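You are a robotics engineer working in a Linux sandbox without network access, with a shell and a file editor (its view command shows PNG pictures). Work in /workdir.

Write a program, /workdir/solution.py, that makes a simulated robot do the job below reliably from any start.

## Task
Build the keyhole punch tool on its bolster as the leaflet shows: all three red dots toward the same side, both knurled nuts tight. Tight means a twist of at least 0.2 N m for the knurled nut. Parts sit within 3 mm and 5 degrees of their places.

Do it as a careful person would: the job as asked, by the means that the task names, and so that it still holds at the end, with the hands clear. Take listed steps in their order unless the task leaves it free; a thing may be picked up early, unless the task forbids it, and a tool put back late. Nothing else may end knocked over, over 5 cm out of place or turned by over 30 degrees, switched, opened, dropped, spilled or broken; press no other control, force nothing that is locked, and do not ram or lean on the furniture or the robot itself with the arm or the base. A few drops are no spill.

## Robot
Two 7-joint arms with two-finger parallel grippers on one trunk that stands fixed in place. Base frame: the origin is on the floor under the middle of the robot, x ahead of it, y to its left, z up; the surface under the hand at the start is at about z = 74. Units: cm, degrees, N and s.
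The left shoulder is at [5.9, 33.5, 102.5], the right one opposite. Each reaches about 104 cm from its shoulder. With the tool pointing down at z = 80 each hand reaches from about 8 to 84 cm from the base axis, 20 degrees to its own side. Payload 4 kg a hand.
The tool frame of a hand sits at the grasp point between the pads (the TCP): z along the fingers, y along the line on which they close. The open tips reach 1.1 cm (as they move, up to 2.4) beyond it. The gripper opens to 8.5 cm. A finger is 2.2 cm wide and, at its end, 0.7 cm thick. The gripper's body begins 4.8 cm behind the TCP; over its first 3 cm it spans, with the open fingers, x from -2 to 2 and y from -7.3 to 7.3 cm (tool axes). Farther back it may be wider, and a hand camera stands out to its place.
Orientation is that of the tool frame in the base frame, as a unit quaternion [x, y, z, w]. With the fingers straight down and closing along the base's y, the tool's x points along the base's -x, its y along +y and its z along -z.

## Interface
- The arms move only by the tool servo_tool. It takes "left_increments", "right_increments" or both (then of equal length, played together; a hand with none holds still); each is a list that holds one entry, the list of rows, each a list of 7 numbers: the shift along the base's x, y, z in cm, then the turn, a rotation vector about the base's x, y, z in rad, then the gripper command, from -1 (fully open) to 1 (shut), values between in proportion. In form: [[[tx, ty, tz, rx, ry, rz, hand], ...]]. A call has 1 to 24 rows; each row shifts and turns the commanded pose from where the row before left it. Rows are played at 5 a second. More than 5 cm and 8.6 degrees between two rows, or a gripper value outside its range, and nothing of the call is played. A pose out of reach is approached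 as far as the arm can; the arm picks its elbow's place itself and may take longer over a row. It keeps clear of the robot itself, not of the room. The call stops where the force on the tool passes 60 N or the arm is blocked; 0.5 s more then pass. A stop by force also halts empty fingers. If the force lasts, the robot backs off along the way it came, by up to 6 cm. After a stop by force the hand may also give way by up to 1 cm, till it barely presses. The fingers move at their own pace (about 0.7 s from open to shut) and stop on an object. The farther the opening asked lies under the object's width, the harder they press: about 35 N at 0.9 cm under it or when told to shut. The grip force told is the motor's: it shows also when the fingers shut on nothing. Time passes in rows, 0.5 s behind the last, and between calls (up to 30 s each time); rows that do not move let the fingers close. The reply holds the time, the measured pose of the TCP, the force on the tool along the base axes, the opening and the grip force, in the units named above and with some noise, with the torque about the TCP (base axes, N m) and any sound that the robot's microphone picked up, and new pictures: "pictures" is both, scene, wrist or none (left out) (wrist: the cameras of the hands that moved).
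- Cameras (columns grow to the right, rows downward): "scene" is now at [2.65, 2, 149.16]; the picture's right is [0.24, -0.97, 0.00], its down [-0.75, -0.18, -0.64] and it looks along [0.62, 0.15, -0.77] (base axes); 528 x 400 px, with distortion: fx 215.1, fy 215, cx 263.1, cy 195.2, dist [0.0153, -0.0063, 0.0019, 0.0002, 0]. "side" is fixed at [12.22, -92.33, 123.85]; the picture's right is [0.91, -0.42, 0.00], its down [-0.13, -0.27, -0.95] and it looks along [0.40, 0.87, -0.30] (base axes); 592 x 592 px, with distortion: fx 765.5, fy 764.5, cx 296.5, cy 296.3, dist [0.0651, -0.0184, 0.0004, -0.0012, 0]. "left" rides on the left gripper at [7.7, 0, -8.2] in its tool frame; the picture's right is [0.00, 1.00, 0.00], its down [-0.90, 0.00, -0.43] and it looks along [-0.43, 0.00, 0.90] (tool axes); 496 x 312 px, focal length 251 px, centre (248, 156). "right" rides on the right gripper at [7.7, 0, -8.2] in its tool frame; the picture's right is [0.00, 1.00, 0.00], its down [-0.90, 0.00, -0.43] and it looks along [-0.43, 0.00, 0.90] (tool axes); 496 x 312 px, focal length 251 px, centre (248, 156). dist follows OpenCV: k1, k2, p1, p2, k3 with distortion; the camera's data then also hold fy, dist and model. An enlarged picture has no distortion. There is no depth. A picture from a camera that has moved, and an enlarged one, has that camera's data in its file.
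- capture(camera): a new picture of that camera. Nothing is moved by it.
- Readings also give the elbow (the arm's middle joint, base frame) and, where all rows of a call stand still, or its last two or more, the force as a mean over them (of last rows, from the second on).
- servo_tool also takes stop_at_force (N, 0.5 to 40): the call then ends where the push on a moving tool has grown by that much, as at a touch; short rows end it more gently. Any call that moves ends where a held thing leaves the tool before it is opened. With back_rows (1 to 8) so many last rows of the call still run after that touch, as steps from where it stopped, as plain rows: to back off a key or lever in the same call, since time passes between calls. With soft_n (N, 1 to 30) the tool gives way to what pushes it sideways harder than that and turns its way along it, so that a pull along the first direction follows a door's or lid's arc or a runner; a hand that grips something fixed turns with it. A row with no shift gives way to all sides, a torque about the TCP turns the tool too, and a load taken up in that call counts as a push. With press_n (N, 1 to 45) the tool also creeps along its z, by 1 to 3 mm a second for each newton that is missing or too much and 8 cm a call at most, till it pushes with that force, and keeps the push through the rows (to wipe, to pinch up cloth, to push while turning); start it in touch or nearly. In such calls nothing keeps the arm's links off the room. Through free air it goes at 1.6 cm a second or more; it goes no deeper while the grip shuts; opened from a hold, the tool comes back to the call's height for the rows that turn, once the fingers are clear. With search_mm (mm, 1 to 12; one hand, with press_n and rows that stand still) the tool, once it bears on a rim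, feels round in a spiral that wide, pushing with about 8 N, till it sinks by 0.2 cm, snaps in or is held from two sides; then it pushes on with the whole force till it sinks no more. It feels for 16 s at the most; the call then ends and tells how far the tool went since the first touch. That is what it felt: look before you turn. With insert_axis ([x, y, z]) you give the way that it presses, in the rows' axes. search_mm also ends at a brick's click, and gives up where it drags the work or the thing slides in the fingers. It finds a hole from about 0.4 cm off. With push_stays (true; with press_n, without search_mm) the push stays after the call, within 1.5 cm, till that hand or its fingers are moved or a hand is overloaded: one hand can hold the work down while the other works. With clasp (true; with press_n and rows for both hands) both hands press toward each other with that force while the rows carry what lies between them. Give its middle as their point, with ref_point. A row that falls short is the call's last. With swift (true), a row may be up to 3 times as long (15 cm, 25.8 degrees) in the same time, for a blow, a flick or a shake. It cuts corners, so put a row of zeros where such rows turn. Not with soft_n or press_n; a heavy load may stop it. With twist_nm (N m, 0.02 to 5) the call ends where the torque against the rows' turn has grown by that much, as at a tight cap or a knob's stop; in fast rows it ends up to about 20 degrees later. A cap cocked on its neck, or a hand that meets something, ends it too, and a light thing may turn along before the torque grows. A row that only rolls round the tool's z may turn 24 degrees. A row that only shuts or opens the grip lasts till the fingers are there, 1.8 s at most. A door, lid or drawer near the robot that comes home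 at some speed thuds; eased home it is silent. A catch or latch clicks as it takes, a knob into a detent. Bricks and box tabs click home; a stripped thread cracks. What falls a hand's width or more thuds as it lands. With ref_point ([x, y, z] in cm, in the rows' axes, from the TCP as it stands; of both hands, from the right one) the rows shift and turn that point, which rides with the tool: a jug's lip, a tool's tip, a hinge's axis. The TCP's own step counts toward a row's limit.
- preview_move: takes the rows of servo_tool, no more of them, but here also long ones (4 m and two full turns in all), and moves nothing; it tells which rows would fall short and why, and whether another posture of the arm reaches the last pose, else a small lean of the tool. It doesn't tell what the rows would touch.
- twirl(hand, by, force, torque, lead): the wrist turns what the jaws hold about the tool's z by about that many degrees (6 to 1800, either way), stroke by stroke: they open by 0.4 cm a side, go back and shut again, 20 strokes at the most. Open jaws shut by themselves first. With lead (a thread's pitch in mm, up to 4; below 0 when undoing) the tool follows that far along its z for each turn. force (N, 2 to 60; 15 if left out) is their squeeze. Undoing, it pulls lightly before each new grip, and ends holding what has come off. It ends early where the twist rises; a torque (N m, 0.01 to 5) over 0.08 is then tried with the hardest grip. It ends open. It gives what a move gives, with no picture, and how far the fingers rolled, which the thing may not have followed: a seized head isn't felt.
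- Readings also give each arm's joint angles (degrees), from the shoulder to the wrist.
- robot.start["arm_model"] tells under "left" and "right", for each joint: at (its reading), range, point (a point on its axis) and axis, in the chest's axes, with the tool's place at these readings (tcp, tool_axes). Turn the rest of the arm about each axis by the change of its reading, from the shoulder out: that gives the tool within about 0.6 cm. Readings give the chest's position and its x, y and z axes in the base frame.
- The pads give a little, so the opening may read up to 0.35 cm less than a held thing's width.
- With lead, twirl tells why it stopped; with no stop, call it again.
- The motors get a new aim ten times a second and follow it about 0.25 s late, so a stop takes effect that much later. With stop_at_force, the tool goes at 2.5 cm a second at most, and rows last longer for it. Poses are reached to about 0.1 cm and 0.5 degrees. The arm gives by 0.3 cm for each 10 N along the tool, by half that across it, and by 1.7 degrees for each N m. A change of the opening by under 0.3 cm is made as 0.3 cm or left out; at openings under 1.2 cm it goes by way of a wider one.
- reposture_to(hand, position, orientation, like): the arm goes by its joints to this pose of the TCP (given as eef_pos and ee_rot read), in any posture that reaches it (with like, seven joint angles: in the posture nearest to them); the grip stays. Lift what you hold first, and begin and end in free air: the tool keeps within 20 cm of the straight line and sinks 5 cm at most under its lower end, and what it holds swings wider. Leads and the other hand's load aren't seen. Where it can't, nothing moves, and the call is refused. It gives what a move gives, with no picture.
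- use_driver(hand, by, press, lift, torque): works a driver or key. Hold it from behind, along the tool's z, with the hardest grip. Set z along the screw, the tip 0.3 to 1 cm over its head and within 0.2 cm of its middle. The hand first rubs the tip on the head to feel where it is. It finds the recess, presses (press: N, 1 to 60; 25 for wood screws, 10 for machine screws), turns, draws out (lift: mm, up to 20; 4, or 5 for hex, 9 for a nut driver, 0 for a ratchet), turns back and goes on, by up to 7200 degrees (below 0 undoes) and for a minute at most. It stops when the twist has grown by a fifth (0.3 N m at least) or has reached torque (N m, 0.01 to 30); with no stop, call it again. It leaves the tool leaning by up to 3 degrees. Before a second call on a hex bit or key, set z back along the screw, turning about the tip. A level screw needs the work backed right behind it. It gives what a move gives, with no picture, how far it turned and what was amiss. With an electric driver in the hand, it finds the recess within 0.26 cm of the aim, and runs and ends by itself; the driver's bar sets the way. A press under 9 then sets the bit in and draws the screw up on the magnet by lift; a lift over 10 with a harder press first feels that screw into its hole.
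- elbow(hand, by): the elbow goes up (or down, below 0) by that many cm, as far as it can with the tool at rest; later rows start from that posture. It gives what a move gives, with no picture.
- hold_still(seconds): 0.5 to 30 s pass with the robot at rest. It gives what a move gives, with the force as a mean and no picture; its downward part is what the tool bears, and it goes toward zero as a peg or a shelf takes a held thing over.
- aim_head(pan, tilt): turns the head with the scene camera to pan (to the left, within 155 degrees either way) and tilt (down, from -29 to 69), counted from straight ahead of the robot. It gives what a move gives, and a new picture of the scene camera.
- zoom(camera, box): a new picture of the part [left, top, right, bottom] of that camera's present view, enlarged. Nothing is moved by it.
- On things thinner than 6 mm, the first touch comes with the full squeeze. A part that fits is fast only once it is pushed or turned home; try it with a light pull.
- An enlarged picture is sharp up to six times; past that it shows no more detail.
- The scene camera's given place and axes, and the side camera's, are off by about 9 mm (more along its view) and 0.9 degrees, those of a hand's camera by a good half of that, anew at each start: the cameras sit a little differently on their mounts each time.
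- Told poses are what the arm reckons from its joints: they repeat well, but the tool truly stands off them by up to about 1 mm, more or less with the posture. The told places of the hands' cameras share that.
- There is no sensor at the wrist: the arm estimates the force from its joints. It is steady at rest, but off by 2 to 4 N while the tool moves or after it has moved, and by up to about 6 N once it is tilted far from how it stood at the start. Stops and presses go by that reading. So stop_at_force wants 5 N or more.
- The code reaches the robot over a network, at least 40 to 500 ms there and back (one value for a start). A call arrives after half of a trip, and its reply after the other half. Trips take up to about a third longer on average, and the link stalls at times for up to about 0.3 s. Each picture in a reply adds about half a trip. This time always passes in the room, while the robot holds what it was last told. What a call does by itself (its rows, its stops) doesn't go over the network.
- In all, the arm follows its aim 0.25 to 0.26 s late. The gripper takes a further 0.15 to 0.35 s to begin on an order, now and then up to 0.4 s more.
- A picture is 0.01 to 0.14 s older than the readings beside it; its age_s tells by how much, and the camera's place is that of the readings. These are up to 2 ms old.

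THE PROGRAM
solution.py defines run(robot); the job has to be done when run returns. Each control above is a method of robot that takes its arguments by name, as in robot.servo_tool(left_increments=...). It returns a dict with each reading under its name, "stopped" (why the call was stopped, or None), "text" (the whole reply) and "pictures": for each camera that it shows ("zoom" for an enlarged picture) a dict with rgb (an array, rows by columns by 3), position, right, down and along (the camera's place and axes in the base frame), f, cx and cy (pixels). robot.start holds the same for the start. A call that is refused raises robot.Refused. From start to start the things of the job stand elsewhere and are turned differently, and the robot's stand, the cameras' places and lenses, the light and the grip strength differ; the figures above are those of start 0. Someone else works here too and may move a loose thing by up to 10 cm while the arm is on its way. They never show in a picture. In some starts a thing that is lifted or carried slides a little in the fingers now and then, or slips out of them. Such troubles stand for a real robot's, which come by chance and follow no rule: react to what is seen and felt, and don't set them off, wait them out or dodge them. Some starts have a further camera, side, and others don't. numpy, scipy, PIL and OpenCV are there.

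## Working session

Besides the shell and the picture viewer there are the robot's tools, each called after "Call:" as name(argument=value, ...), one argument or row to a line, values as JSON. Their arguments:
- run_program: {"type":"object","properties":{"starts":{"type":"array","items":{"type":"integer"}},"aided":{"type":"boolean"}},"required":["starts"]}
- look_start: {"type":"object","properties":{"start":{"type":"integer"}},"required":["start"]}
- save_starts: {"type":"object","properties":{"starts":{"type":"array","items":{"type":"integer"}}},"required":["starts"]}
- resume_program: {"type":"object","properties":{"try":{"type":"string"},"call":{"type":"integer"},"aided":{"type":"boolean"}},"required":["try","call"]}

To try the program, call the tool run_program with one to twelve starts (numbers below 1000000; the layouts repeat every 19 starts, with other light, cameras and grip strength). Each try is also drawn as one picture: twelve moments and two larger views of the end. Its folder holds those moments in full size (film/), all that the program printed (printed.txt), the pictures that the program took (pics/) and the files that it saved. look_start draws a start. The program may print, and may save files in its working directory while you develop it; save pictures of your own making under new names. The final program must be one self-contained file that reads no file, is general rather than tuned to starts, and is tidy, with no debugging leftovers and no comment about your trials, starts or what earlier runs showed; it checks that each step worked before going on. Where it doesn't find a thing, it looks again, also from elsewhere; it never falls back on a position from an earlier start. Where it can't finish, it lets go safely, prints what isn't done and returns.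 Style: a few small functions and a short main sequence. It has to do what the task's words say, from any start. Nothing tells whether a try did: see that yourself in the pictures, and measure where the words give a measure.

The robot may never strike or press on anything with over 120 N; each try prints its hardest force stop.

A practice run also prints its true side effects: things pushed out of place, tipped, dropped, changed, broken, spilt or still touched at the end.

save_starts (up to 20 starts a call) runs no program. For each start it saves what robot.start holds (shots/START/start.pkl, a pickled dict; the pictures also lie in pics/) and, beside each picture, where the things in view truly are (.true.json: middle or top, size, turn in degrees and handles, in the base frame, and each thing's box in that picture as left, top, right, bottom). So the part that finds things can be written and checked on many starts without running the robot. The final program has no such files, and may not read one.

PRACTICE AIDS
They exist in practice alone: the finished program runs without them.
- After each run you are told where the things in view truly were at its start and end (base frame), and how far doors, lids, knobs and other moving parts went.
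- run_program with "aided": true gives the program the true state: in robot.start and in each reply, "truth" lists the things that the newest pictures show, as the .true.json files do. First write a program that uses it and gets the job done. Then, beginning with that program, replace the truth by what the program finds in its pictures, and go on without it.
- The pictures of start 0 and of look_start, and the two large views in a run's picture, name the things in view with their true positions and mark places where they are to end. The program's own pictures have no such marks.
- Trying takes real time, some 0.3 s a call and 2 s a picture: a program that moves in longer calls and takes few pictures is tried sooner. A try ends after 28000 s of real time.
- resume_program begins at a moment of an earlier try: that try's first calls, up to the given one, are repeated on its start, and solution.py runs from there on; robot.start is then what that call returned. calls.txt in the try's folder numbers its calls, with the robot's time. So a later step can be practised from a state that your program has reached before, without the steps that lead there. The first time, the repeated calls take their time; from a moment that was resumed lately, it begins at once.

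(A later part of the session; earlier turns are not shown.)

```bash
cd /workdir; sed -n '150,400p' all_truth.txt | grep -v -E "spring|round die|pillar"; cat > t2.py <<'E'
import pickle,cv2,numpy as np
ims=[]
for s in range(19):
    st=pickle.load(open(f'shots/{s}/start.pkl','rb'))
    im=st['pictures']['scene']['rgb'][60:280,90:500].copy()
    cv2.putText(im,str(s),(5,20),0,0.7,(255,255,0),2)
    ims.append(im)
ims.append(np.zeros_like(ims[0]))
M=np.vstack([np.hstack(ims[i:i+4]) for i in range(0,20,4)])
cv2.imwrite('pics/scenes.png',M[...,::-1])
E
python3 t2.py
```

```text
   shank plate [77.1, 41.0, 75.9] [12.8, 4.4, 3.8] -9.0 0 [74.0, 77.8] 
   stock guide [43.2, 16.6, 74.5] [1.2, 8.0, 1.1] -124.0 0 [74.0, 75.1] 
   stock guide [78.5, 18.1, 74.5] [1.2, 8.0, 1.1] 1.0 0 [74.0, 75.1] 
   stripper plate [53.3, 44.4, 74.4] [20.0, 5.2, 0.8] -7.0 0 [74.0, 74.8] 
== 9 [45.2, 8.59, 102.82] [55.2, -29.73, 99.09] [0.01, -0.01, 102.47] [5.7, 55.2] ['scene', 'right', 'left', 'side']
   keyhole die [58.9, -25.7, 77.9] [2.6, 3.4, 2.2] -88.0 0 [76.8, 79.0] 
   keyhole punch [42.0, -24.9, 76.5] [2.0, 2.8, 5.0] 84.0 0 [74.0, 79.0] 
   knurled nut [59.1, -31.5, 77.4] [2.5, 2.5, 1.3] -88.0 0 [76.8, 78.1] 
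   punch plate [53.2, 32.9, 75.9] [20.0, 4.4, 3.9] -63.0 0 [74.0, 77.9] 
   round punch [69.6, -34.8, 76.5] [1.5, 1.5, 5.0] 78.0 0 [74.0, 79.0] 
   round punch [78.6, 0.3, 76.5] [1.5, 1.5, 5.0] -29.0 0 [74.0, 79.0] 
   shank plate [77.3, 38.6, 75.9] [12.8, 4.4, 3.8] -149.0 0 [74.0, 77.8] 
   stock guide [66.9, 7.3, 74.5] [1.2, 8.0, 1.1] 165.0 0 [74.0, 75.1] 
   stock guide [73.1, -1.9, 74.5] [1.2, 8.0, 1.1] -18.0 0 [74.0, 75.1] 
   stripper plate [36.4, 24.4, 74.4] [20.0, 5.2, 0.8] 48.0 0 [74.0, 74.8] 
== 10 [51.59, 17.06, 102.1] [50.11, -21.13, 105.91] [-0.02, -0.0, 102.48] [13.7, 51.9] ['scene', 'right', 'left', 'side']
   keyhole die [56.5, -17.7, 77.9] [2.6, 3.4, 2.2] -91.0 0 [76.8, 79.0] 
   keyhole punch [52.0, -20.6, 76.5] [2.0, 2.8, 5.0] 2.0 0 [74.0, 79.0] 
   knurled nut [56.4, -23.5, 77.4] [2.5, 2.5, 1.3] -91.0 0 [76.8, 78.1] 
   punch plate [69.8, 34.8, 75.9] [20.0, 4.4, 3.9] 42.0 0 [74.0, 77.9] 
   round punch [45.8, -10.5, 76.5] [1.5, 1.5, 5.0] -126.0 0 [74.0, 79.0] 
   round punch [79.7, 7.9, 76.5] [1.5, 1.5, 5.0] -159.0 0 [74.0, 79.0] 
   shank plate [47.9, 16.0, 75.9] [12.8, 4.4, 3.8] 151.0 0 [74.0, 77.8] 
   stock guide [44.4, 6.2, 74.5] [1.2, 8.0, 1.1] 52.0 0 [74.0, 75.1] 
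   stock guide [84.3, -23.8, 74.5] [1.2, 8.0, 1.1] 66.0 0 [74.0, 75.1] 
   stripper plate [48.9, 34.6, 74.4] [20.0, 5.2, 0.8] -135.0 0 [74.0, 74.8] 
== 11 [44.2, 12.67, 105.57] [45.77, -29.36, 108.96] [0.0, -0.01, 102.47] [4.9, 59.1] ['scene', 'right', 'left', 'side']
   keyhole die [56.2, -32.8, 77.9] [2.6, 3.4, 2.2] -88.0 0 [76.8, 79.0] 
   keyhole punch [81.4, 2.6, 76.5] [2.0, 2.8, 5.0] 154.0 0 [74.0, 79.0] 
   knurled nut [56.4, -38.6, 77.4] [2.5, 2.5, 1.3] -88.0 0 [76.8, 78.1] 
   punch plate [74.2, 27.7, 75.9] [20.0, 4.4, 3.9] -116.0 0 [74.0, 77.9] 
   round punch [46.3, -24.9, 76.5] [1.5, 1.5, 5.0] 93.0 0 [74.0, 79.0] 
   round punch [82.2, -2.5, 76.5] [1.5, 1.5, 5.0] 10.0 0 [74.0, 79.0] 
   shank plate [60.8, 21.3, 75.9] [12.8, 4.4, 3.8] -67.0 0 [74.0, 77.8] 
   stock guide [73.6, -2.6, 74.5] [1.2, 8.0, 1.1] -23.0 0 [74.0, 75.1] 
   stock guide [80.7, -17.4, 74.5] [1.2, 8.0, 1.1] 146.0 0 [74.0, 75.1] 
   stripper plate [43.4, 14.9, 74.4] [20.0, 5.2, 0.8] -142.0 0 [74.0, 74.8] 
== 12 [50.76, 19.5, 101.06] [49.13, -23.17, 104.67] [0.01, 0.01, 102.47] [2.8, 56.0] ['scene', 'right', 'left', 'side']
   keyhole die [54.3, -25.2, 77.9] [2.6, 3.4, 2.2] -90.0 0 [76.8, 79.0] 
   keyhole punch [44.0, -24.4, 76.5] [2.0, 2.8, 5.0] 30.0 0 [74.0, 79.0] 
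   knurled nut [54.3, -31.0, 77.4] [2.5, 2.5, 1.3] -90.0 0 [76.8, 78.1] 
   punch plate [57.4, 28.3, 75.9] [20.0, 4.4, 3.9] -104.0 0 [74.0, 77.9] 
   round punch [41.6, -4.0, 76.5] [1.5, 1.5, 5.0] -151.0 0 [74.0, 79.0] 
   round punch [74.5, -16.8, 76.5] [1.5, 1.5, 5.0] -48.0 0 [74.0, 79.0] 
   shank plate [70.2, 23.7, 75.9] [12.8, 4.4, 3.8] -60.0 0 [74.0, 77.8] 
   stock guide [76.1, 5.9, 74.5] [1.2, 8.0, 1.1] 115.0 0 [74.0, 75.1] 
   stock guide [76.5, -9.9, 74.5] [1.2, 8.0, 1.1] 155.0 0 [74.0, 75.1] 
   stripper plate [38.4, 27.0, 74.4] [20.0, 5.2, 0.8] -141.0 0 [74.0, 74.8] 
== 13 [54.17, 4.54, 106.96] [51.5, -35.71, 103.89] [-0.01, -0.01, 102.47] [-1.0, 54.9] ['scene', 'right', 'left', 'side']
   keyhole die [59.3, -35.2, 77.9] [2.6, 3.4, 2.2] -90.0 0 [76.8, 79.0] 
   keyhole punch [63.1, -46.0, 76.5] [2.0, 2.8, 5.0] -83.0 0 [74.0, 79.0] 
   knurled nut [59.3, -41.0, 77.4] [2.5, 2.5, 1.3] -90.0 0 [76.8, 78.1] 
   punch plate [67.2, 32.1, 75.9] [20.0, 4.4, 3.9] -102.0 0 [74.0, 77.9] 
   round punch [51.3, -18.8, 76.5] [1.5, 1.5, 5.0] 91.0 0 [74.0, 79.0] 
   round punch [88.6, -43.0, 76.5] [1.5, 1.5, 5.0] 45.0 0 [74.0, 79.0] 
   shank plate [74.0, 5.2, 75.9] [12.8, 4.4, 3.8] 94.0 0 [74.0, 77.8] 
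   stock guide [53.3, -7.7, 74.5] [1.2, 8.0, 1.1] 7.0 0 [74.0, 75.1] 
   stock guide [78.0, -12.4, 74.5] [1.2, 8.0, 1.1] -138.0 0 [74.0, 75.1] 
   stripper plate [38.7, 11.3, 74.4] [20.0, 5.2, 0.8] -125.0 0 [74.0, 74.8] 
== 14 [37.59, 1.24, 100.07] [49.22, -38.86, 102.66] [0.01, -0.01, 102.48] [-6.0, 54.4] ['scene', 'right', 'left', 'side']
   keyhole die [57.1, -36.2, 77.9] [2.6, 3.4, 2.2] -90.0 0 [76.8, 79.0] 
   keyhole punch [46.3, -31.7, 76.5] [2.0, 2.8, 5.0] 81.0 0 [74.0, 79.0] 
   knurled nut [57.1, -42.0, 77.4] [2.5, 2.5, 1.3] -90.0 0 [76.8, 78.1] 
   punch plate [38.8, 4.0, 75.9] [20.0, 4.4, 3.9] -90.0 0 [74.0, 77.9] 
   round punch [39.6, -23.3, 76.5] [1.5, 1.5, 5.0] 144.0 0 [74.0, 79.0] 
   round punch [48.3, -11.5, 76.5] [1.5, 1.5, 5.0] 47.0 0 [74.0, 79.0] 
   shank plate [75.9, 10.1, 75.9] [12.8, 4.4, 3.8] -85.0 0 [74.0, 77.8] 
   stock guide [45.9, -3.5, 74.5] [1.2, 8.0, 1.1] 161.0 0 [74.0, 75.1] 
   stock guide [57.2, 13.7, 74.5] [1.2, 8.0, 1.1] 65.0 0 [74.0, 75.1] 
   stripper plate [65.2, 25.4, 74.4] [20.0, 5.2, 0.8] -166.0 0 [74.0, 74.8] 
== 15 [44.65, 10.98, 109.84] [46.47, -28.21, 102.71] [0.01, -0.02, 102.45] [6.6, 49.9] ['scene', 'right', 'left', 'side']
   keyhole die [48.1, -27.0, 77.9] [2.6, 3.4, 2.2] -86.0 0 [76.8, 79.0] 
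   keyhole punch [69.7, -10.9, 76.5] [2.0, 2.8, 5.0] 63.0 0 [74.0, 79.0] 
   knurled nut [48.5, -32.8, 77.4] [2.5, 2.5, 1.3] -86.0 0 [76.8, 78.1] 
   punch plate [60.3, 36.0, 75.9] [20.0, 4.4, 3.9] 54.0 0 [74.0, 77.9] 
   round punch [42.4, -6.2, 76.5] [1.5, 1.5, 5.0] 125.0 0 [74.0, 79.0] 
   round punch [74.3, -10.6, 76.5] [1.5, 1.5, 5.0] -115.0 0 [74.0, 79.0] 
   shank plate [73.9, 17.3, 75.9] [12.8, 4.4, 3.8] -69.0 0 [74.0, 77.8] 
   stock guide [45.0, 5.3, 74.5] [1.2, 8.0, 1.1] 55.0 0 [74.0, 75.1] 
   stock guide [72.7, -1.5, 74.5] [1.2, 8.0, 1.1] -167.0 0 [74.0, 75.1] 
   stripper plate [35.6, 24.2, 74.4] [20.0, 5.2, 0.8] -130.0 0 [74.0, 74.8] 
== 16 [51.84, 28.73, 102.11] [49.64, -22.08, 101.41] [0.0, 0.0, 102.48] [4.7, 56.5] ['scene', 'right', 'left', 'side']
   keyhole die [50.7, -19.0, 77.9] [2.6, 3.4, 2.2] -93.0 0 [76.8, 79.0] 
   keyhole punch [73.6, -19.6, 76.5] [2.0, 2.8, 5.0] -123.0 0 [74.0, 79.0] 
   knurled nut [50.4, -24.8, 77.4] [2.5, 2.5, 1.3] -93.0 0 [76.8, 78.1] 
   punch plate [72.1, 42.5, 75.9] [20.0, 4.4, 3.9] -20.0 0 [74.0, 77.9] 
   round punch [43.4, -3.4, 76.5] [1.5, 1.5, 5.0] 59.0 0 [74.0, 79.0] 
   round punch [48.6, -34.6, 76.5] [1.5, 1.5, 5.0] 98.0 0 [74.0, 79.0] 
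   shank plate [70.7, 21.1, 75.9] [12.8, 4.4, 3.8] 80.0 0 [74.0, 77.8] 
   stock guide [43.8, 19.1, 74.5] [1.2, 8.0, 1.1] 77.0 0 [74.0, 75.1] 
   stock guide [46.6, 10.5, 74.5] [1.2, 8.0, 1.1] -33.0 0 [74.0, 75.1] 
   stripper plate [49.2, 37.4, 74.4] [20.0, 5.2, 0.8] -106.0 0 [74.0, 74.8] 
== 17 [44.48, 11.52, 107.93] [46.64, -27.9, 104.79] [0.02, 0.01, 102.48] [4.1, 54.7] ['scene', 'right', 'left', 'side']
   keyhole die [60.1, -25.3, 77.9] [2.6, 3.4, 2.2] -86.0 0 [76.8, 79.0] 
   keyhole punch [34.3, -26.7, 76.5] [2.0, 2.8, 5.0] -15.0 0 [74.0, 79.0] 
   knurled nut [60.4, -31.1, 77.4] [2.5, 2.5, 1.3] -86.0 0 [76.8, 78.1] 
   punch plate [59.4, 32.9, 75.9] [20.0, 4.4, 3.9] -94.0 0 [74.0, 77.9] 
   round punch [40.3, -20.9, 76.5] [1.5, 1.5, 5.0] -170.0 0 [74.0, 79.0] 
   round punch [58.2, -3.9, 76.9] [1.5, 1.5, 5.0] -152.0 0 [74.4, 79.4] 
   shank plate [70.8, 26.0, 75.9] [12.8, 4.4, 3.8] -75.0 0 [74.0, 77.8] 
   stock guide [45.6, 18.6, 74.5] [1.2, 8.0, 1.1] 166.0 0 [74.0, 75.1] 
   stock guide [73.6, 2.5, 74.5] [1.2, 8.0, 1.1] 90.0 0 [74.0, 75.1] 
   stripper plate [47.0, 41.6, 74.4] [20.0, 5.2, 0.8] -94.0 0 [74.0, 74.8] 
== 18 [51.48, 17.34, 101.96] [54.63, -33.54, 99.17] [0.01, 0.01, 102.49] [4.9, 61.1] ['scene', 'right', 'left', 'side']
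   keyhole die [52.0, -25.3, 77.9] [2.6, 3.4, 2.2] -89.0 0 [76.8, 79.0] 
   keyhole punch [46.9, -30.3, 76.5] [2.0, 2.8, 5.0] 59.0 0 [74.0, 79.0] 
   knurled nut [52.1, -31.1, 77.4] [2.5, 2.5, 1.3] -89.0 0 [76.8, 78.1] 
   punch plate [41.3, 27.0, 75.9] [20.0, 4.4, 3.9] -1.0 0 [74.0, 77.9] 
   round punch [73.9, -9.8, 76.5] [1.5, 1.5, 5.0] -60.0 0 [74.0, 79.0] 
   round punch [77.7, -2.0, 76.5] [1.5, 1.5, 5.0] 53.0 0 [74.0, 79.0] 
   shank plate [68.0, 42.6, 75.9] [12.8, 4.4, 3.8] 38.0 0 [74.0, 77.8] 
   stock guide [70.4, 1.8, 74.5] [1.2, 8.0, 1.1] -36.0 0 [74.0, 75.1] 
   stock guide [75.5, -6.0, 74.5] [1.2, 8.0, 1.1] 87.0 0 [74.0, 75.1] 
   stripper plate [39.0, 5.8, 74.4] [20.0, 5.2, 0.8] -81.0 0 [74.0, 74.8] 
```

View /workdir/pics/scenes.png

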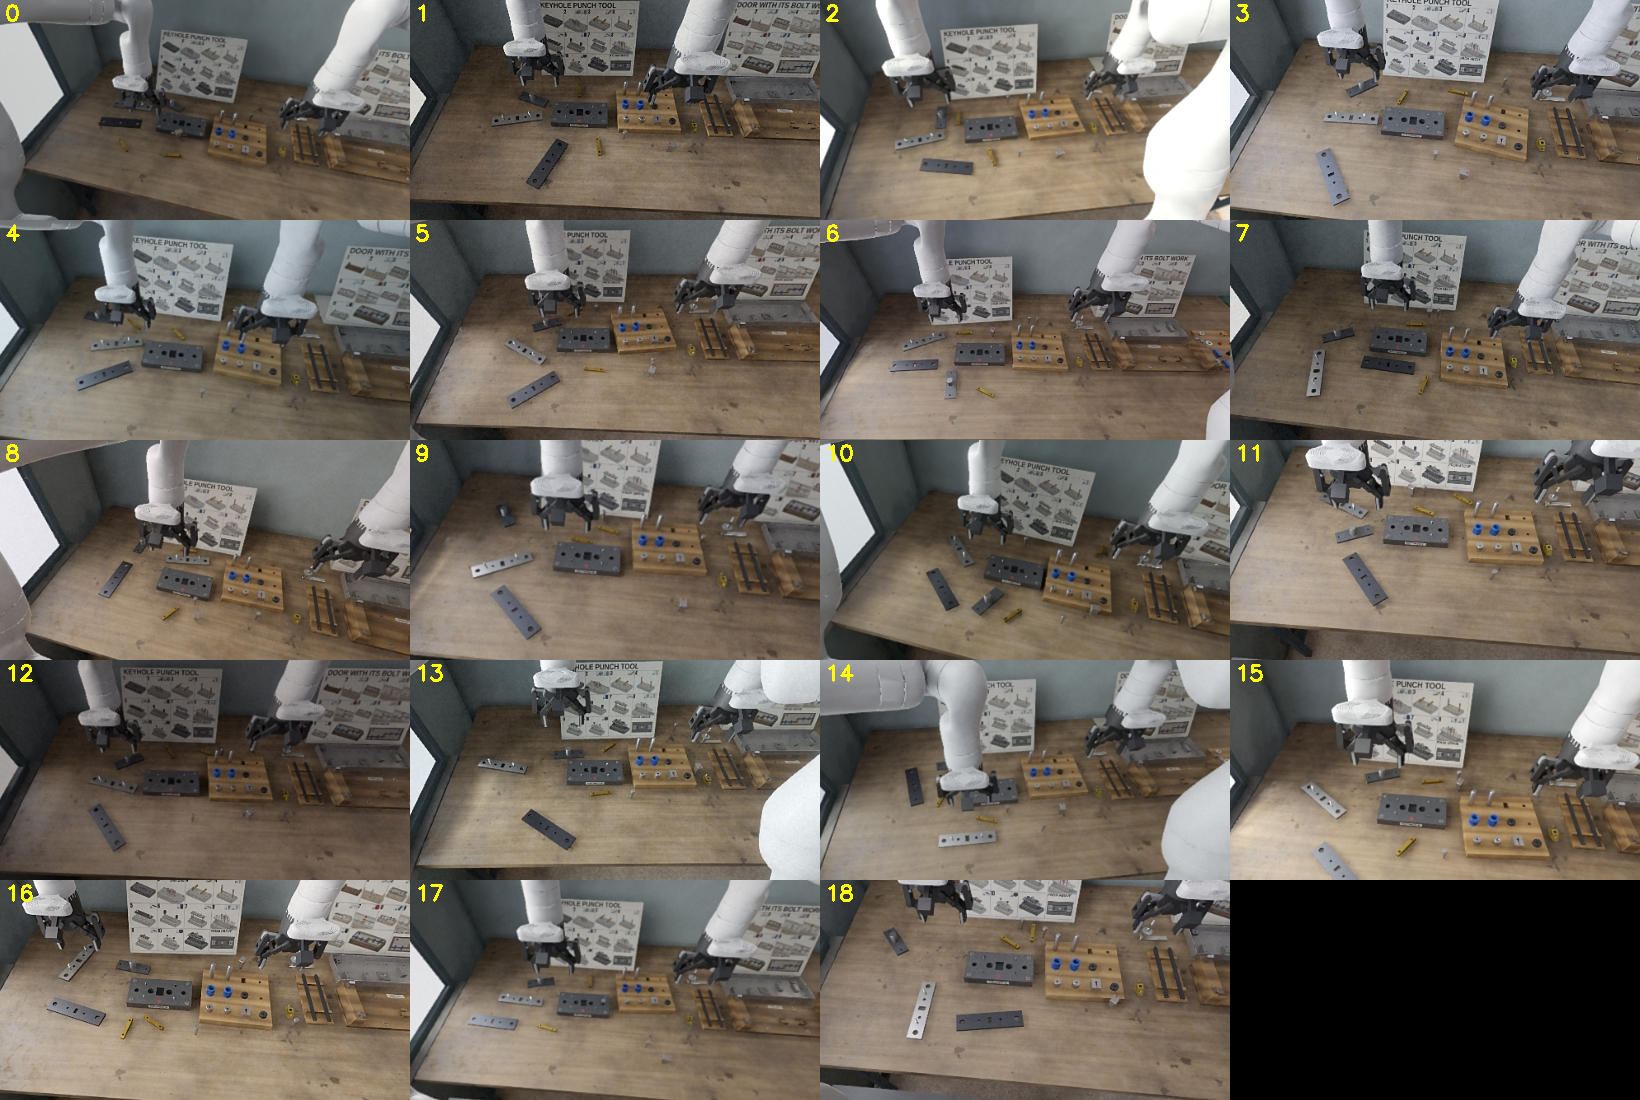

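```bash
cd /workdir; cat > solution.py <<'E'
import numpy as np, cv2, time
def save(n,r,k='zoom'):
    cv2.imwrite(n+'.png',r['pictures'][k]['rgb'][...,::-1])
    print(n,{a:(b if a!='rgb' else b.shape) for a,b in r['pictures'][k].items()})
def run(robot):
    print([a for a in dir(robot) if not a.startswith('_')])
    r=robot.zoom(camera='scene',box=[215,45,342,140]); save('leaf',r); print(r['text'])
    for i in range(3):
        for j in range(2):
            r=robot.zoom(camera='scene',box=[215+j*58,40+i*26,215+j*58+66,40+i*26+46]); save(f'leaf{i}{j}',r)
    r=robot.zoom(camera='scene',box=[210,145,290,205]); save('bol',r)
    r=robot.zoom(camera='scene',box=[285,135,375,215]); save('tray',r)
E
```

```text
(no output)
```

Call:
run_program(
  starts=[16],
  aided=true,
)

```text
start 16: the program ran to its end; ended at 4 s after 9 calls; force stops 0; side effects: none; picture: runs/002_start16/film.png
truly, at the start (base frame, cm): keyhole die middle [50.7, -19.0, 77.9], turned -93.0 degrees; keyhole punch middle [73.6, -19.6, 76.5], turned -123.0 degrees; stripper plate middle [49.2, 37.4, 74.4], turned -106.0 degrees; punch plate middle [72.1, 42.5, 75.9], turned -20.0 degrees; shank plate middle [70.7, 21.1, 75.9], turned 80.0 degrees; guide pillar middle [65.7, -8.1, 79.0], turned -93.0 degrees; round die middle [51.3, -7.4, 77.9], turned -93.0 degrees; stock guide middle [43.8, 19.1, 74.5], turned 77.0 degrees; die spring middle [58.5, -7.8, 78.3], turned -93.0 degrees; round punch middle [43.4, -3.4, 76.5], turned 59.0 degrees; guide pillar middle [65.4, -13.9, 79.0], turned -93.0 degrees; round die middle [51.0, -13.2, 77.9], turned -93.0 degrees; stock guide middle [46.6, 10.5, 74.5], turned -33.0 degrees; die spring middle [58.2, -13.6,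 78.3], turned -93.0 degrees; round punch middle [48.6, -34.6, 76.5], turned 98.0 degrees; knurled nut middle [50.4, -24.8, 77.4], turned -93.0 degrees
truly, at the end (base frame, cm): keyhole die middle [50.7, -19.0, 77.9], turned -93.0 degrees; keyhole punch middle [73.6, -19.6, 76.5], turned -123.0 degrees; stripper plate middle [49.2, 37.4, 74.4], turned -106.0 degrees; punch plate middle [72.1, 42.5, 75.9], turned -20.0 degrees; shank plate middle [70.7, 21.1, 75.9], turned 80.0 degrees; guide pillar middle [65.7, -8.1, 79.0], turned -93.0 degrees; round die middle [51.3, -7.4, 77.9], turned -93.0 degrees; stock guide middle [43.8, 19.1, 74.5], turned 77.0 degrees; die spring middle [58.5, -7.8, 78.3], turned -93.0 degrees; round punch middle [43.4, -3.4, 76.5], turned 59.0 degrees; guide pillar middle [65.4, -13.9, 79.0], turned -93.0 degrees; round die middle [51.0, -13.2, 77.9], turned -93.0 degrees; stock guide middle [46.6, 10.5, 74.5], turned -33.0 degrees; die spring middle [58.2, -13.6, 78.3], turned -93.0 degrees; round punch middle [48.6, -34.6, 76.5], turned 98.0 degrees; knurled nut middle [50.4, -24.8, 77.4], turned -93.0 degrees
['Refused', 'start']
leaf {'position': array([  2.13,   0.64, 148.29]), 'right': array([ 0.0827, -0.9966,  0.    ]), 'down': array([-0.8309, -0.069 , -0.5521]), 'along': array([ 0.5503,  0.0457, -0.8337]), 'f': 1089.7, 'cx': 200.1, 'cy': 626.7, 'age_s': 0.109, 'rgb': (399, 528, 3)}
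4.16 times; it has an f, cx and cy of its own
leaf00 {'position': array([  2.13,   0.64, 148.29]), 'right': array([ 0.0828, -0.9966,  0.    ]), 'down': array([-0.8309, -0.069 , -0.5521]), 'along': array([ 0.5503,  0.0457, -0.8337]), 'f': 2099.1, 'cx': 384.9, 'cy': 1258.8, 'age_s': 0.109, 'rgb': (399, 528, 3)}
leaf01 {'position': array([  2.13,   0.64, 148.29]), 'right': array([ 0.0828, -0.9966,  0.    ]), 'down': array([-0.8309, -0.069 , -0.5521]), 'along': array([ 0.5503,  0.0457, -0.8337]), 'f': 2099.1, 'cx': -79.2, 'cy': 1258.5, 'age_s': 0.089, 'rgb': (399, 528, 3)}
leaf10 {'position': array([  2.13,   0.64, 148.29]), 'right': array([ 0.0828, -0.9966,  0.    ]), 'down': array([-0.8309, -0.069 , -0.5521]), 'along': array([ 0.5503,  0.0457, -0.8337]), 'f': 2093.9, 'cx': 384.6, 'cy': 1048.7, 'age_s': 0.112, 'rgb': (399, 528, 3)}
leaf11 {'position': array([  2.13,   0.64, 148.29]), 'right': array([ 0.0828, -0.9966,  0.    ]), 'down': array([-0.8309, -0.069 , -0.5521]), 'along': array([ 0.5503,  0.0457, -0.8337]), 'f': 2096.5, 'cx': -79.1, 'cy': 1049.8, 'age_s': 0.102, 'rgb': (399, 528, 3)}
leaf20 {'position': array([  2.13,   0.64, 148.29]), 'right': array([ 0.0828, -0.9966,  0.    ]), 'down': array([-0.8309, -0.069 , -0.5521]), 'along': array([ 0.5503,  0.0457, -0.8337]), 'f': 2093.9, 'cx': 384.6, 'cy': 841.2, 'age_s': 0.102, 'rgb': (399, 528, 3)}
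leaf21 {'position': array([  2.13,   0.64, 148.29]), 'right': array([ 0.0828, -0.9966,  0.    ]), 'down': array([-0.8309, -0.069 , -0.5521]), 'along': array([ 0.5503,  0.0457, -0.8337]), 'f': 2096.5, 'cx': -79.1, 'cy': 842.0, 'age_s': 0.092, 'rgb': (399, 528, 3)}
bol {'position': array([  2.13,   0.64, 148.29]), 'right': array([ 0.0828, -0.9966,  0.    ]), 'down': array([-0.8309, -0.069 , -0.5521]), 'along': array([ 0.5503,  0.0457, -0.8337]), 'f': 1728.1, 'cx': 350.4, 'cy': 333.0, 'age_s': 0.115, 'rgb': (399, 528, 3)}
tray {'position': array([  2.13,   0.64, 148.29]), 'right': array([ 0.0828, -0.9966,  0.    ]), 'down': array([-0.8309, -0.069 , -0.5521]), 'along': array([ 0.5503,  0.0457, -0.8337]), 'f': 1305.2, 'cx': -68.7, 'cy': 300.4, 'age_s': 0.105, 'rgb': (399, 528, 3)}
```

```bash
cd /workdir; ls -R runs | head -60; cat solution.py
```

```text
runs:
002_start16

runs/002_start16:
bol.png
calls.txt
film
film.png
leaf.png
leaf00.png
leaf01.png
leaf10.png
leaf11.png
leaf20.png
leaf21.png
pics
printed.txt
solution.py
tray.png

runs/002_start16/film:
00_0s.png
01_0s.png
02_0s.png
03_0s.png
04_0s.png
05_0s.png
06_4s.png
07_4s.png
08_4s.png
09_4s.png
10_4s.png
11_4s.png

runs/002_start16/pics:
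000_left.json
000_left.png
000_right.json
000_right.png
000_scene.json
000_scene.png
000_side.json
000_side.png
001_zoom.json
001_zoom.png
002_zoom.json
002_zoom.png
003_zoom.json
003_zoom.png
004_zoom.json
004_zoom.png
005_zoom.json
005_zoom.png
006_zoom.json
006_zoom.png
007_zoom.json
007_zoom.png
008_zoom.json
008_zoom.png
009_zoom.json
import numpy as np, cv2, time
def save(n,r,k='zoom'):
    cv2.imwrite(n+'.png',r['pictures'][k]['rgb'][...,::-1])
    print(n,{a:(b if a!='rgb' else b.shape) for a,b in r['pictures'][k].items()})
def run(robot):
    print([a for a in dir(robot) if not a.startswith('_')])
    r=robot.zoom(camera='scene',box=[215,45,342,140]); save('leaf',r); print(r['text'])
    for i in range(3):
        for j in range(2):
            r=robot.zoom(camera='scene',box=[215+j*58,40+i*26,215+j*58+66,40+i*26+46]); save(f'leaf{i}{j}',r)
    r=robot.zoom(camera='scene',box=[210,145,290,205]); save('bol',r)
    r=robot.zoom(camera='scene',box=[285,135,375,215]); save('tray',r)
```

```bash
cd /workdir; cat > mont.py <<'E'
import sys,cv2,numpy as np
# usage: mont.py out cols scale files...
out,cols,sc=sys.argv[1],int(sys.argv[2]),float(sys.argv[3])
ims=[]
for f in sys.argv[4:]:
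    im=cv2.imread(f)
    im=cv2.resize(im,None,fx=sc,fy=sc,interpolation=cv2.INTER_CUBIC if sc>1 else cv2.INTER_AREA)
    cv2.putText(im,f.split('/')[-1][:-4],(3,12),0,0.4,(0,255,255),1)
    ims.append(im)
h=max(i.shape[0] for i in ims);w=max(i.shape[1] for i in ims)
rows=(len(ims)+cols-1)//cols
M=np.zeros((rows*h,cols*w,3),np.uint8)
for k,im in enumerate(ims):
    M[k//cols*h:k//cols*h+im.shape[0],k%cols*w:k%cols*w+im.shape[1]]=im
cv2.imwrite(out,M)
E
cd runs/002_start16; python3 ../../mont.py ../../pics/m.png 2 1.4 leaf00.png leaf01.png leaf20.png leaf21.png;  python3 ../../mont.py ../../pics/m2.png 2 1.4 bol.png tray.png
```

```text
(no output)
```

View /workdir/pics/m.png

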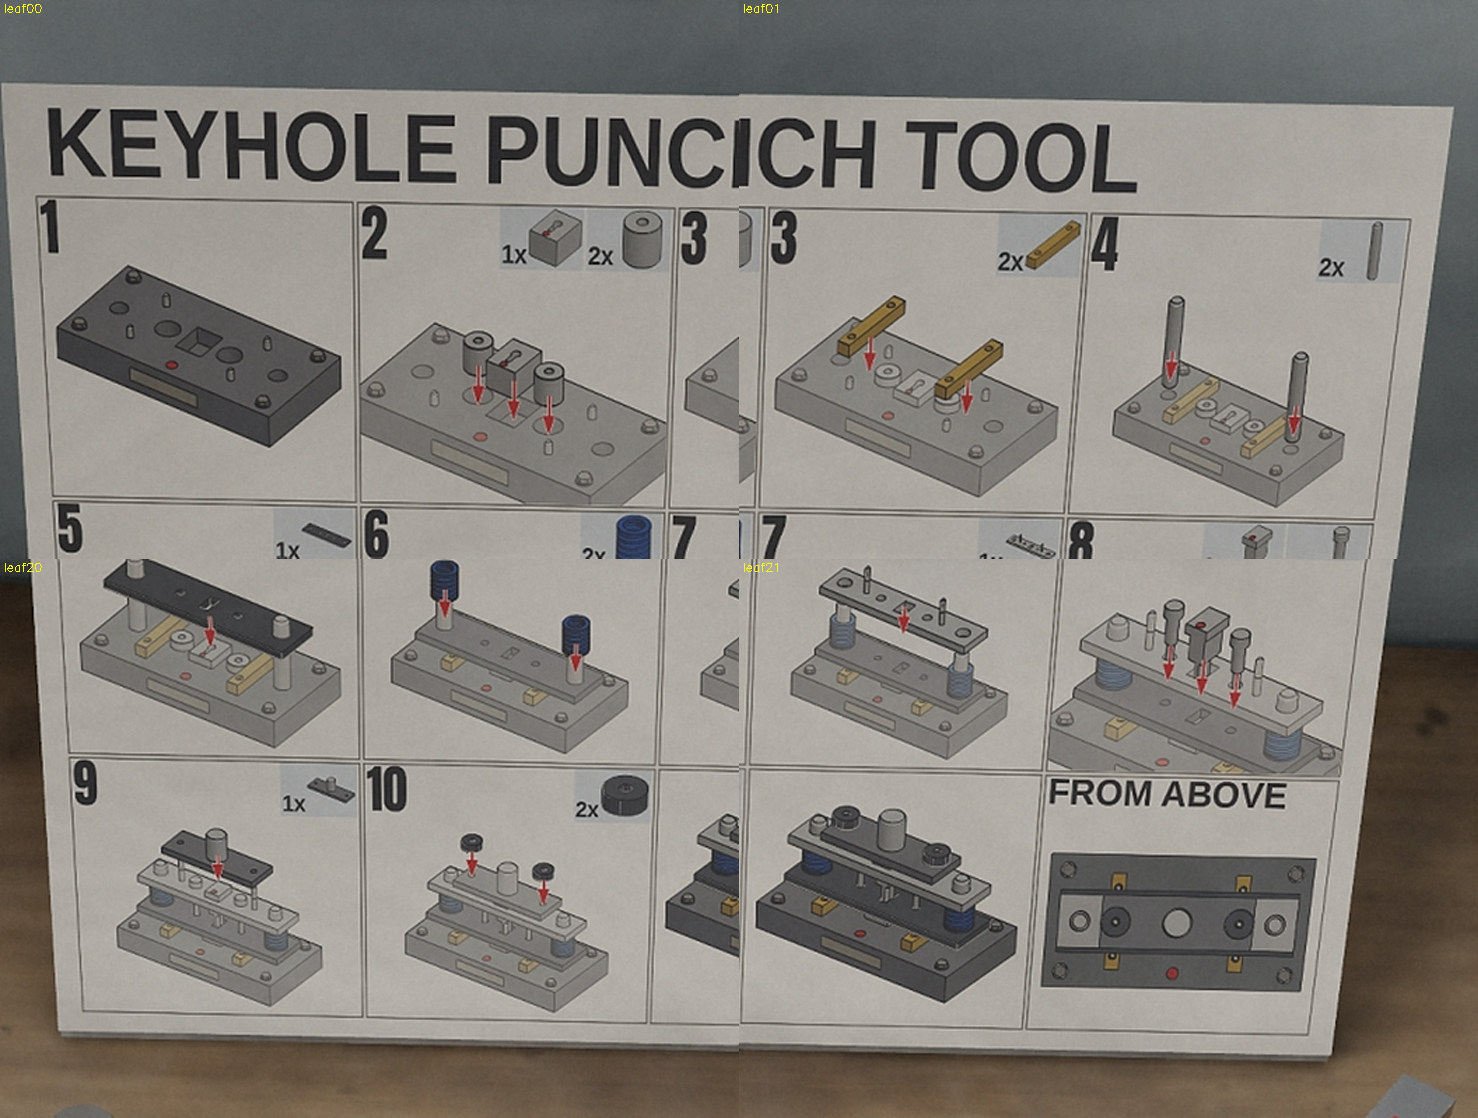

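View /workdir/pics/m2.png

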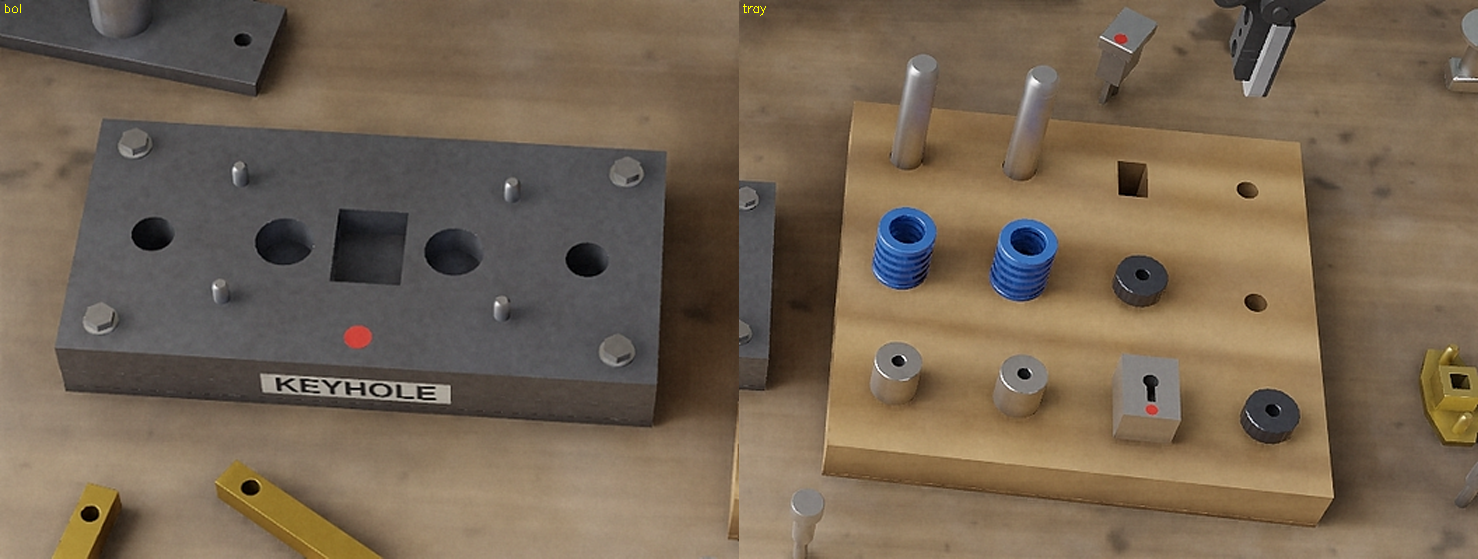

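```bash
cd /workdir
cat > exp_head.py <<'E'
import numpy as np, cv2, time, pickle
from scipy.spatial.transform import Rotation as Rot
LOG=[]
def down(yaw,tilt=0):
    return Rot.from_euler('z',yaw,degrees=True)*Rot.from_quat([0,1,0,0])*Rot.from_euler('y',tilt,degrees=True)
class B:
    def __init__(s,robot): s.robot=robot; s.r=robot.start
    def call(s,name,**k):
        r=getattr(s.robot,name)(**k)
        if 'left_eef_pos' in r or 'right_eef_pos' in r: s.r={**s.r,**r}
        return r
    def pose(s,h): return np.array(s.r[h+'_eef_pos']),Rot.from_quat(s.r[h+'_ee_rot'])
    def move(s,h,p,R,g=-1,step=4.,**k):
        p0,R0=s.pose(h); d=np.array(p)-p0; w=(R*R0.inv()).as_rotvec()
        n=int(max(1,np.ceil(np.linalg.norm(d)/step),np.ceil(np.degrees(np.linalg.norm(w))/8)))
        rows=[[*map(float,d/n),*map(float,w/n),g]]*n
        for i in range(0,n,24):
            r=s.call('servo_tool',**{h+'_increments':[rows[i:i+24]]},**k)
        p1,R1=s.pose(h)
        print('move',h,np.round(p,2),'err',np.round(p1-p,3),np.round(np.degrees((R1*R.inv()).as_rotvec()),2),r['stopped'],r['time'],r[h+'_contact_force'],r[h+'_joint angles'],r[h+'_grip_width'])
        return r
    def shot(s,name,cam,box=None):
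        r=s.call('zoom',camera=cam,box=box) if box else s.call('capture',camera=cam)
        p=r['pictures']['zoom' if box else cam]
        LOG.append(dict(name=name,cam=cam,pic=p,read={k:v for k,v in s.r.items() if k not in('pictures','text')},truth=r.get('truth')))
        cv2.imwrite(name+'.png',p['rgb'][...,::-1])
        return r
    def dump(s): pickle.dump(LOG,open('log.pkl','wb'))
def view(P,yaw,tilt,d):
    R=down(yaw,tilt)
    return np.array(P)-R.apply(np.array([7.7,0,-8.2])+d*np.array([-0.4308,0,0.9024])),R
E
cat exp_head.py > solution.py; cat >> solution.py <<'E'
def run(robot):
    b=B(robot)
    C=[57.5,11,77]
    r=b.move('left',[45,40,102],down(0)); print(r['text']); print(list(r))
    for i,(yaw,tilt,d) in enumerate([(0,25,24),(0,0,24),(60,0,24),(90,25,26),(130,0,24),(0,25,30),(-60,0,24),(-90,25,26)]):
        p,R=view(C,yaw,tilt,d)
        b.move('right',p,R)
        r=b.shot(f'b{i}','right')
        if i==0: print(r['text'],list(r),{k:v for k,v in r['pictures']['right'].items() if k!='rgb'})
        b.shot(f'bz{i}','right',[124,78,372,234])
    for n,P,yaw in [('strip',[49.2,37.4,74.8],-16),('punchp',[72.1,42.5,75],70),('shank',[70.7,21.1,75],-10),('guide',[45,15,75],0)]:
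        if n=='strip': b.move('right',[45,-25,100],down(0))
        for j,(tilt,d) in enumerate([(25,22),(-10,22)]):
            p,R=view(P,yaw,tilt,d)
            b.move('left',p,R)
            b.shot(f'{n}{j}','left',[124,78,372,234])
    for g in [-1,-0.5,0,0.3,0.6,1]:
        b.move('left',[45,40,95],down(0),g)
        b.move('left',[45,40,95],down(0),g)
        b.shot(f'grip{g}','left')
    b.dump()
E
```

```text
(no output)
```

Call:
run_program(
  starts=[16],
  aided=true,
)

```text
start 16: the program ran to its end; ended at 65 s after 60 calls; force stops 0; side effects: none; picture: runs/003_start16/film.png
truly, at the start (base frame, cm): keyhole die middle [50.7, -19.0, 77.9], turned -93.0 degrees; keyhole punch middle [73.6, -19.6, 76.5], turned -123.0 degrees; stripper plate middle [49.2, 37.4, 74.4], turned -106.0 degrees; punch plate middle [72.1, 42.5, 75.9], turned -20.0 degrees; shank plate middle [70.7, 21.1, 75.9], turned 80.0 degrees; guide pillar middle [65.7, -8.1, 79.0], turned -93.0 degrees; round die middle [51.3, -7.4, 77.9], turned -93.0 degrees; stock guide middle [43.8, 19.1, 74.5], turned 77.0 degrees; die spring middle [58.5, -7.8, 78.3], turned -93.0 degrees; round punch middle [43.4, -3.4, 76.5], turned 59.0 degrees; guide pillar middle [65.4, -13.9, 79.0], turned -93.0 degrees; round die middle [51.0, -13.2, 77.9], turned -93.0 degrees; stock guide middle [46.6, 10.5, 74.5], turned -33.0 degrees; die spring middle [58.2, -13.6, 78.3], turned -93.0 degrees; round punch middle [48.6, -34.6, 76.5], turned 98.0 degrees; knurled nut middle [50.4, -24.8, 77.4], turned -93.0 degrees
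truly, at the end (base frame, cm): keyhole die middle [50.7, -19.0, 77.9], turned -93.0 degrees; keyhole punch middle [73.6, -19.6, 76.5], turned -123.0 degrees; stripper plate middle [49.2, 37.4, 74.4], turned -106.0 degrees; punch plate middle [72.1, 42.5, 75.9], turned -20.0 degrees; shank plate middle [70.7, 21.1, 75.9], turned 80.0 degrees; guide pillar middle [65.7, -8.1, 79.0], turned -93.0 degrees; round die middle [51.3, -7.4, 77.9], turned -93.0 degrees; stock guide middle [43.8, 19.1, 74.5], turned 77.0 degrees; die spring middle [58.5, -7.8, 78.3], turned -93.0 degrees; round punch middle [43.4, -3.4, 76.5], turned 59.0 degrees; guide pillar middle [65.4, -13.9, 79.0], turned -93.0 degrees; round die middle [51.0, -13.2, 77.9], turned -93.0 degrees; stock guide middle [46.6, 10.5, 74.5], turned -33.0 degrees; die spring middle [58.2, -13.6, 78.3], turned -93.0 degrees; round punch middle [48.6, -34.6, 76.5], turned 98.0 degrees; knurled nut middle [50.4, -24.8, 77.4], turned -93.0 degrees
] 8.53
move left [70.81 38.95 86.17] err [0.021 0.056 0.033] [ 0.2  -0.11  0.28] None 37.5 [0.6, -0.1, 0.5] [-12.7, 56.5, -29.7, 56.8, 36.4, 71.5, 93.3] 8.53
move left [73.96 20.52 86.31] err [-1.533  8.645 -0.102] [  8.35 -15.54  36.57] None 39.9 [1.0, 1.0, 0.5] [2.8, 78.3, -35.7, 3.3, 35.6, 109.4, 147.2] 8.53
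move left [66.98 21.76 86.17] err [-0.133  0.045  0.003] [ 0.41 -0.06  0.01] None 42.6 [-0.1, -0.3, 0.0] [-10.7, 52.0, -43.3, 75.0, 41.6, 58.0, 152.0] 8.53
move left [48.31 15.   86.31] err [ 0.096 -0.05  -0.082] [-0.14 -0.04 -0.09] None 44.9 [-0.9, 0.9, -1.0] [-2.8, 56.4, -44.7, 71.7, 22.5, 86.0, 140.7] 8.53
move left [41.23 15.   86.17] err [-0.126  0.     0.113] [-0.14  0.02  0.33] None 47.0 [1.1, -0.1, -0.6] [1.2, 27.4, -39.9, 119.6, 40.4, 37.2, 110.8] 8.53
move left [45 40 95] err [ 0.08 -0.02 -0.03] [-0.34 -0.11 -0.11] None 49.6 [-0.1, 0.2, -0.7] [-47.9, 27.1, -53.2, 102.7, 24.0, 62.3, 166.5] 8.53
move left [45 40 95] err [ 0.01  0.02 -0.04] [0.34 0.23 0.  ] None 50.5 [0.1, 1.0, -0.8] [-47.2, 27.0, -52.8, 102.6, 24.4, 62.8, 165.9] 8.53
move left [45 40 95] err [ 0.    0.01 -0.02] [ 0.23  0.23 -0.11] None 52.4 [0.3, 1.1, -1.1] [-47.3, 27.0, -52.8, 102.6, 24.4, 62.7, 165.9] 6.44
move left [45 40 95] err [-0.01 -0.07  0.09] [-0.11 -0.46 -0.11] None 53.3 [0.7, 0.8, -0.1] [-48.0, 26.6, -53.3, 103.0, 23.9, 62.1, 166.4] 6.44
move left [45 40 95] err [-0.02  0.05 -0.05] [-0.23  0.11 -0.11] None 55.2 [1.2, 0.2, -0.2] [-47.8, 27.1, -53.1, 102.6, 24.0, 62.7, 166.4] 4.25
move left [45 40 95] err [ 0.02 -0.01  0.03] [0.23 0.23 0.23] None 56.2 [0.8, 0.6, -0.3] [-47.3, 26.9, -52.8, 102.5, 24.1, 62.8, 165.7] 4.25
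move left [45 40 95] err [ 0.03 -0.03 -0.02] [ 0.23 -0.11 -0.11] None 58.1 [1.6, -0.3, -1.1] [-47.6, 26.8, -53.0, 102.8, 24.2, 62.3, 166.0] 2.92
move left [45 40 95] err [ 0.01  0.04 -0.01] [-0.34 -0.23  0.  ] None 59.0 [0.6, -0.1, -1.5] [-48.2, 27.0, -53.3, 102.8, 23.8, 62.3, 166.6] 2.92
move left [45 40 95] err [ 0.02 -0.03 -0.02] [ 0.11  0.34 -0.11] None 60.9 [0.9, 0.6, 0.7] [-47.3, 27.2, -52.9, 102.4, 24.2, 63.0, 166.0] 1.73
move left [45 40 95] err [ 0.01 -0.02  0.  ] [ 0.23 -0.11 -0.11] None 61.8 [-0.2, 0.5, 0.2] [-47.6, 26.8, -53.0, 102.9, 24.2, 62.3, 166.1] 1.73
move left [45 40 95] err [-0.03  0.09  0.06] [-0.34 -0.11  0.34] None 63.7 [0.3, 0.2, -0.4] [-48.3, 26.9, -53.2, 102.7, 23.7, 62.4, 166.5] 0.0
move left [45 40 95] err [-0.05 -0.01 -0.03] [ 0.11 -0.11  0.34] None 64.6 [1.3, 0.4, 0.9] [-47.6, 26.8, -52.9, 102.9, 24.1, 62.3, 165.8] 0.0
```

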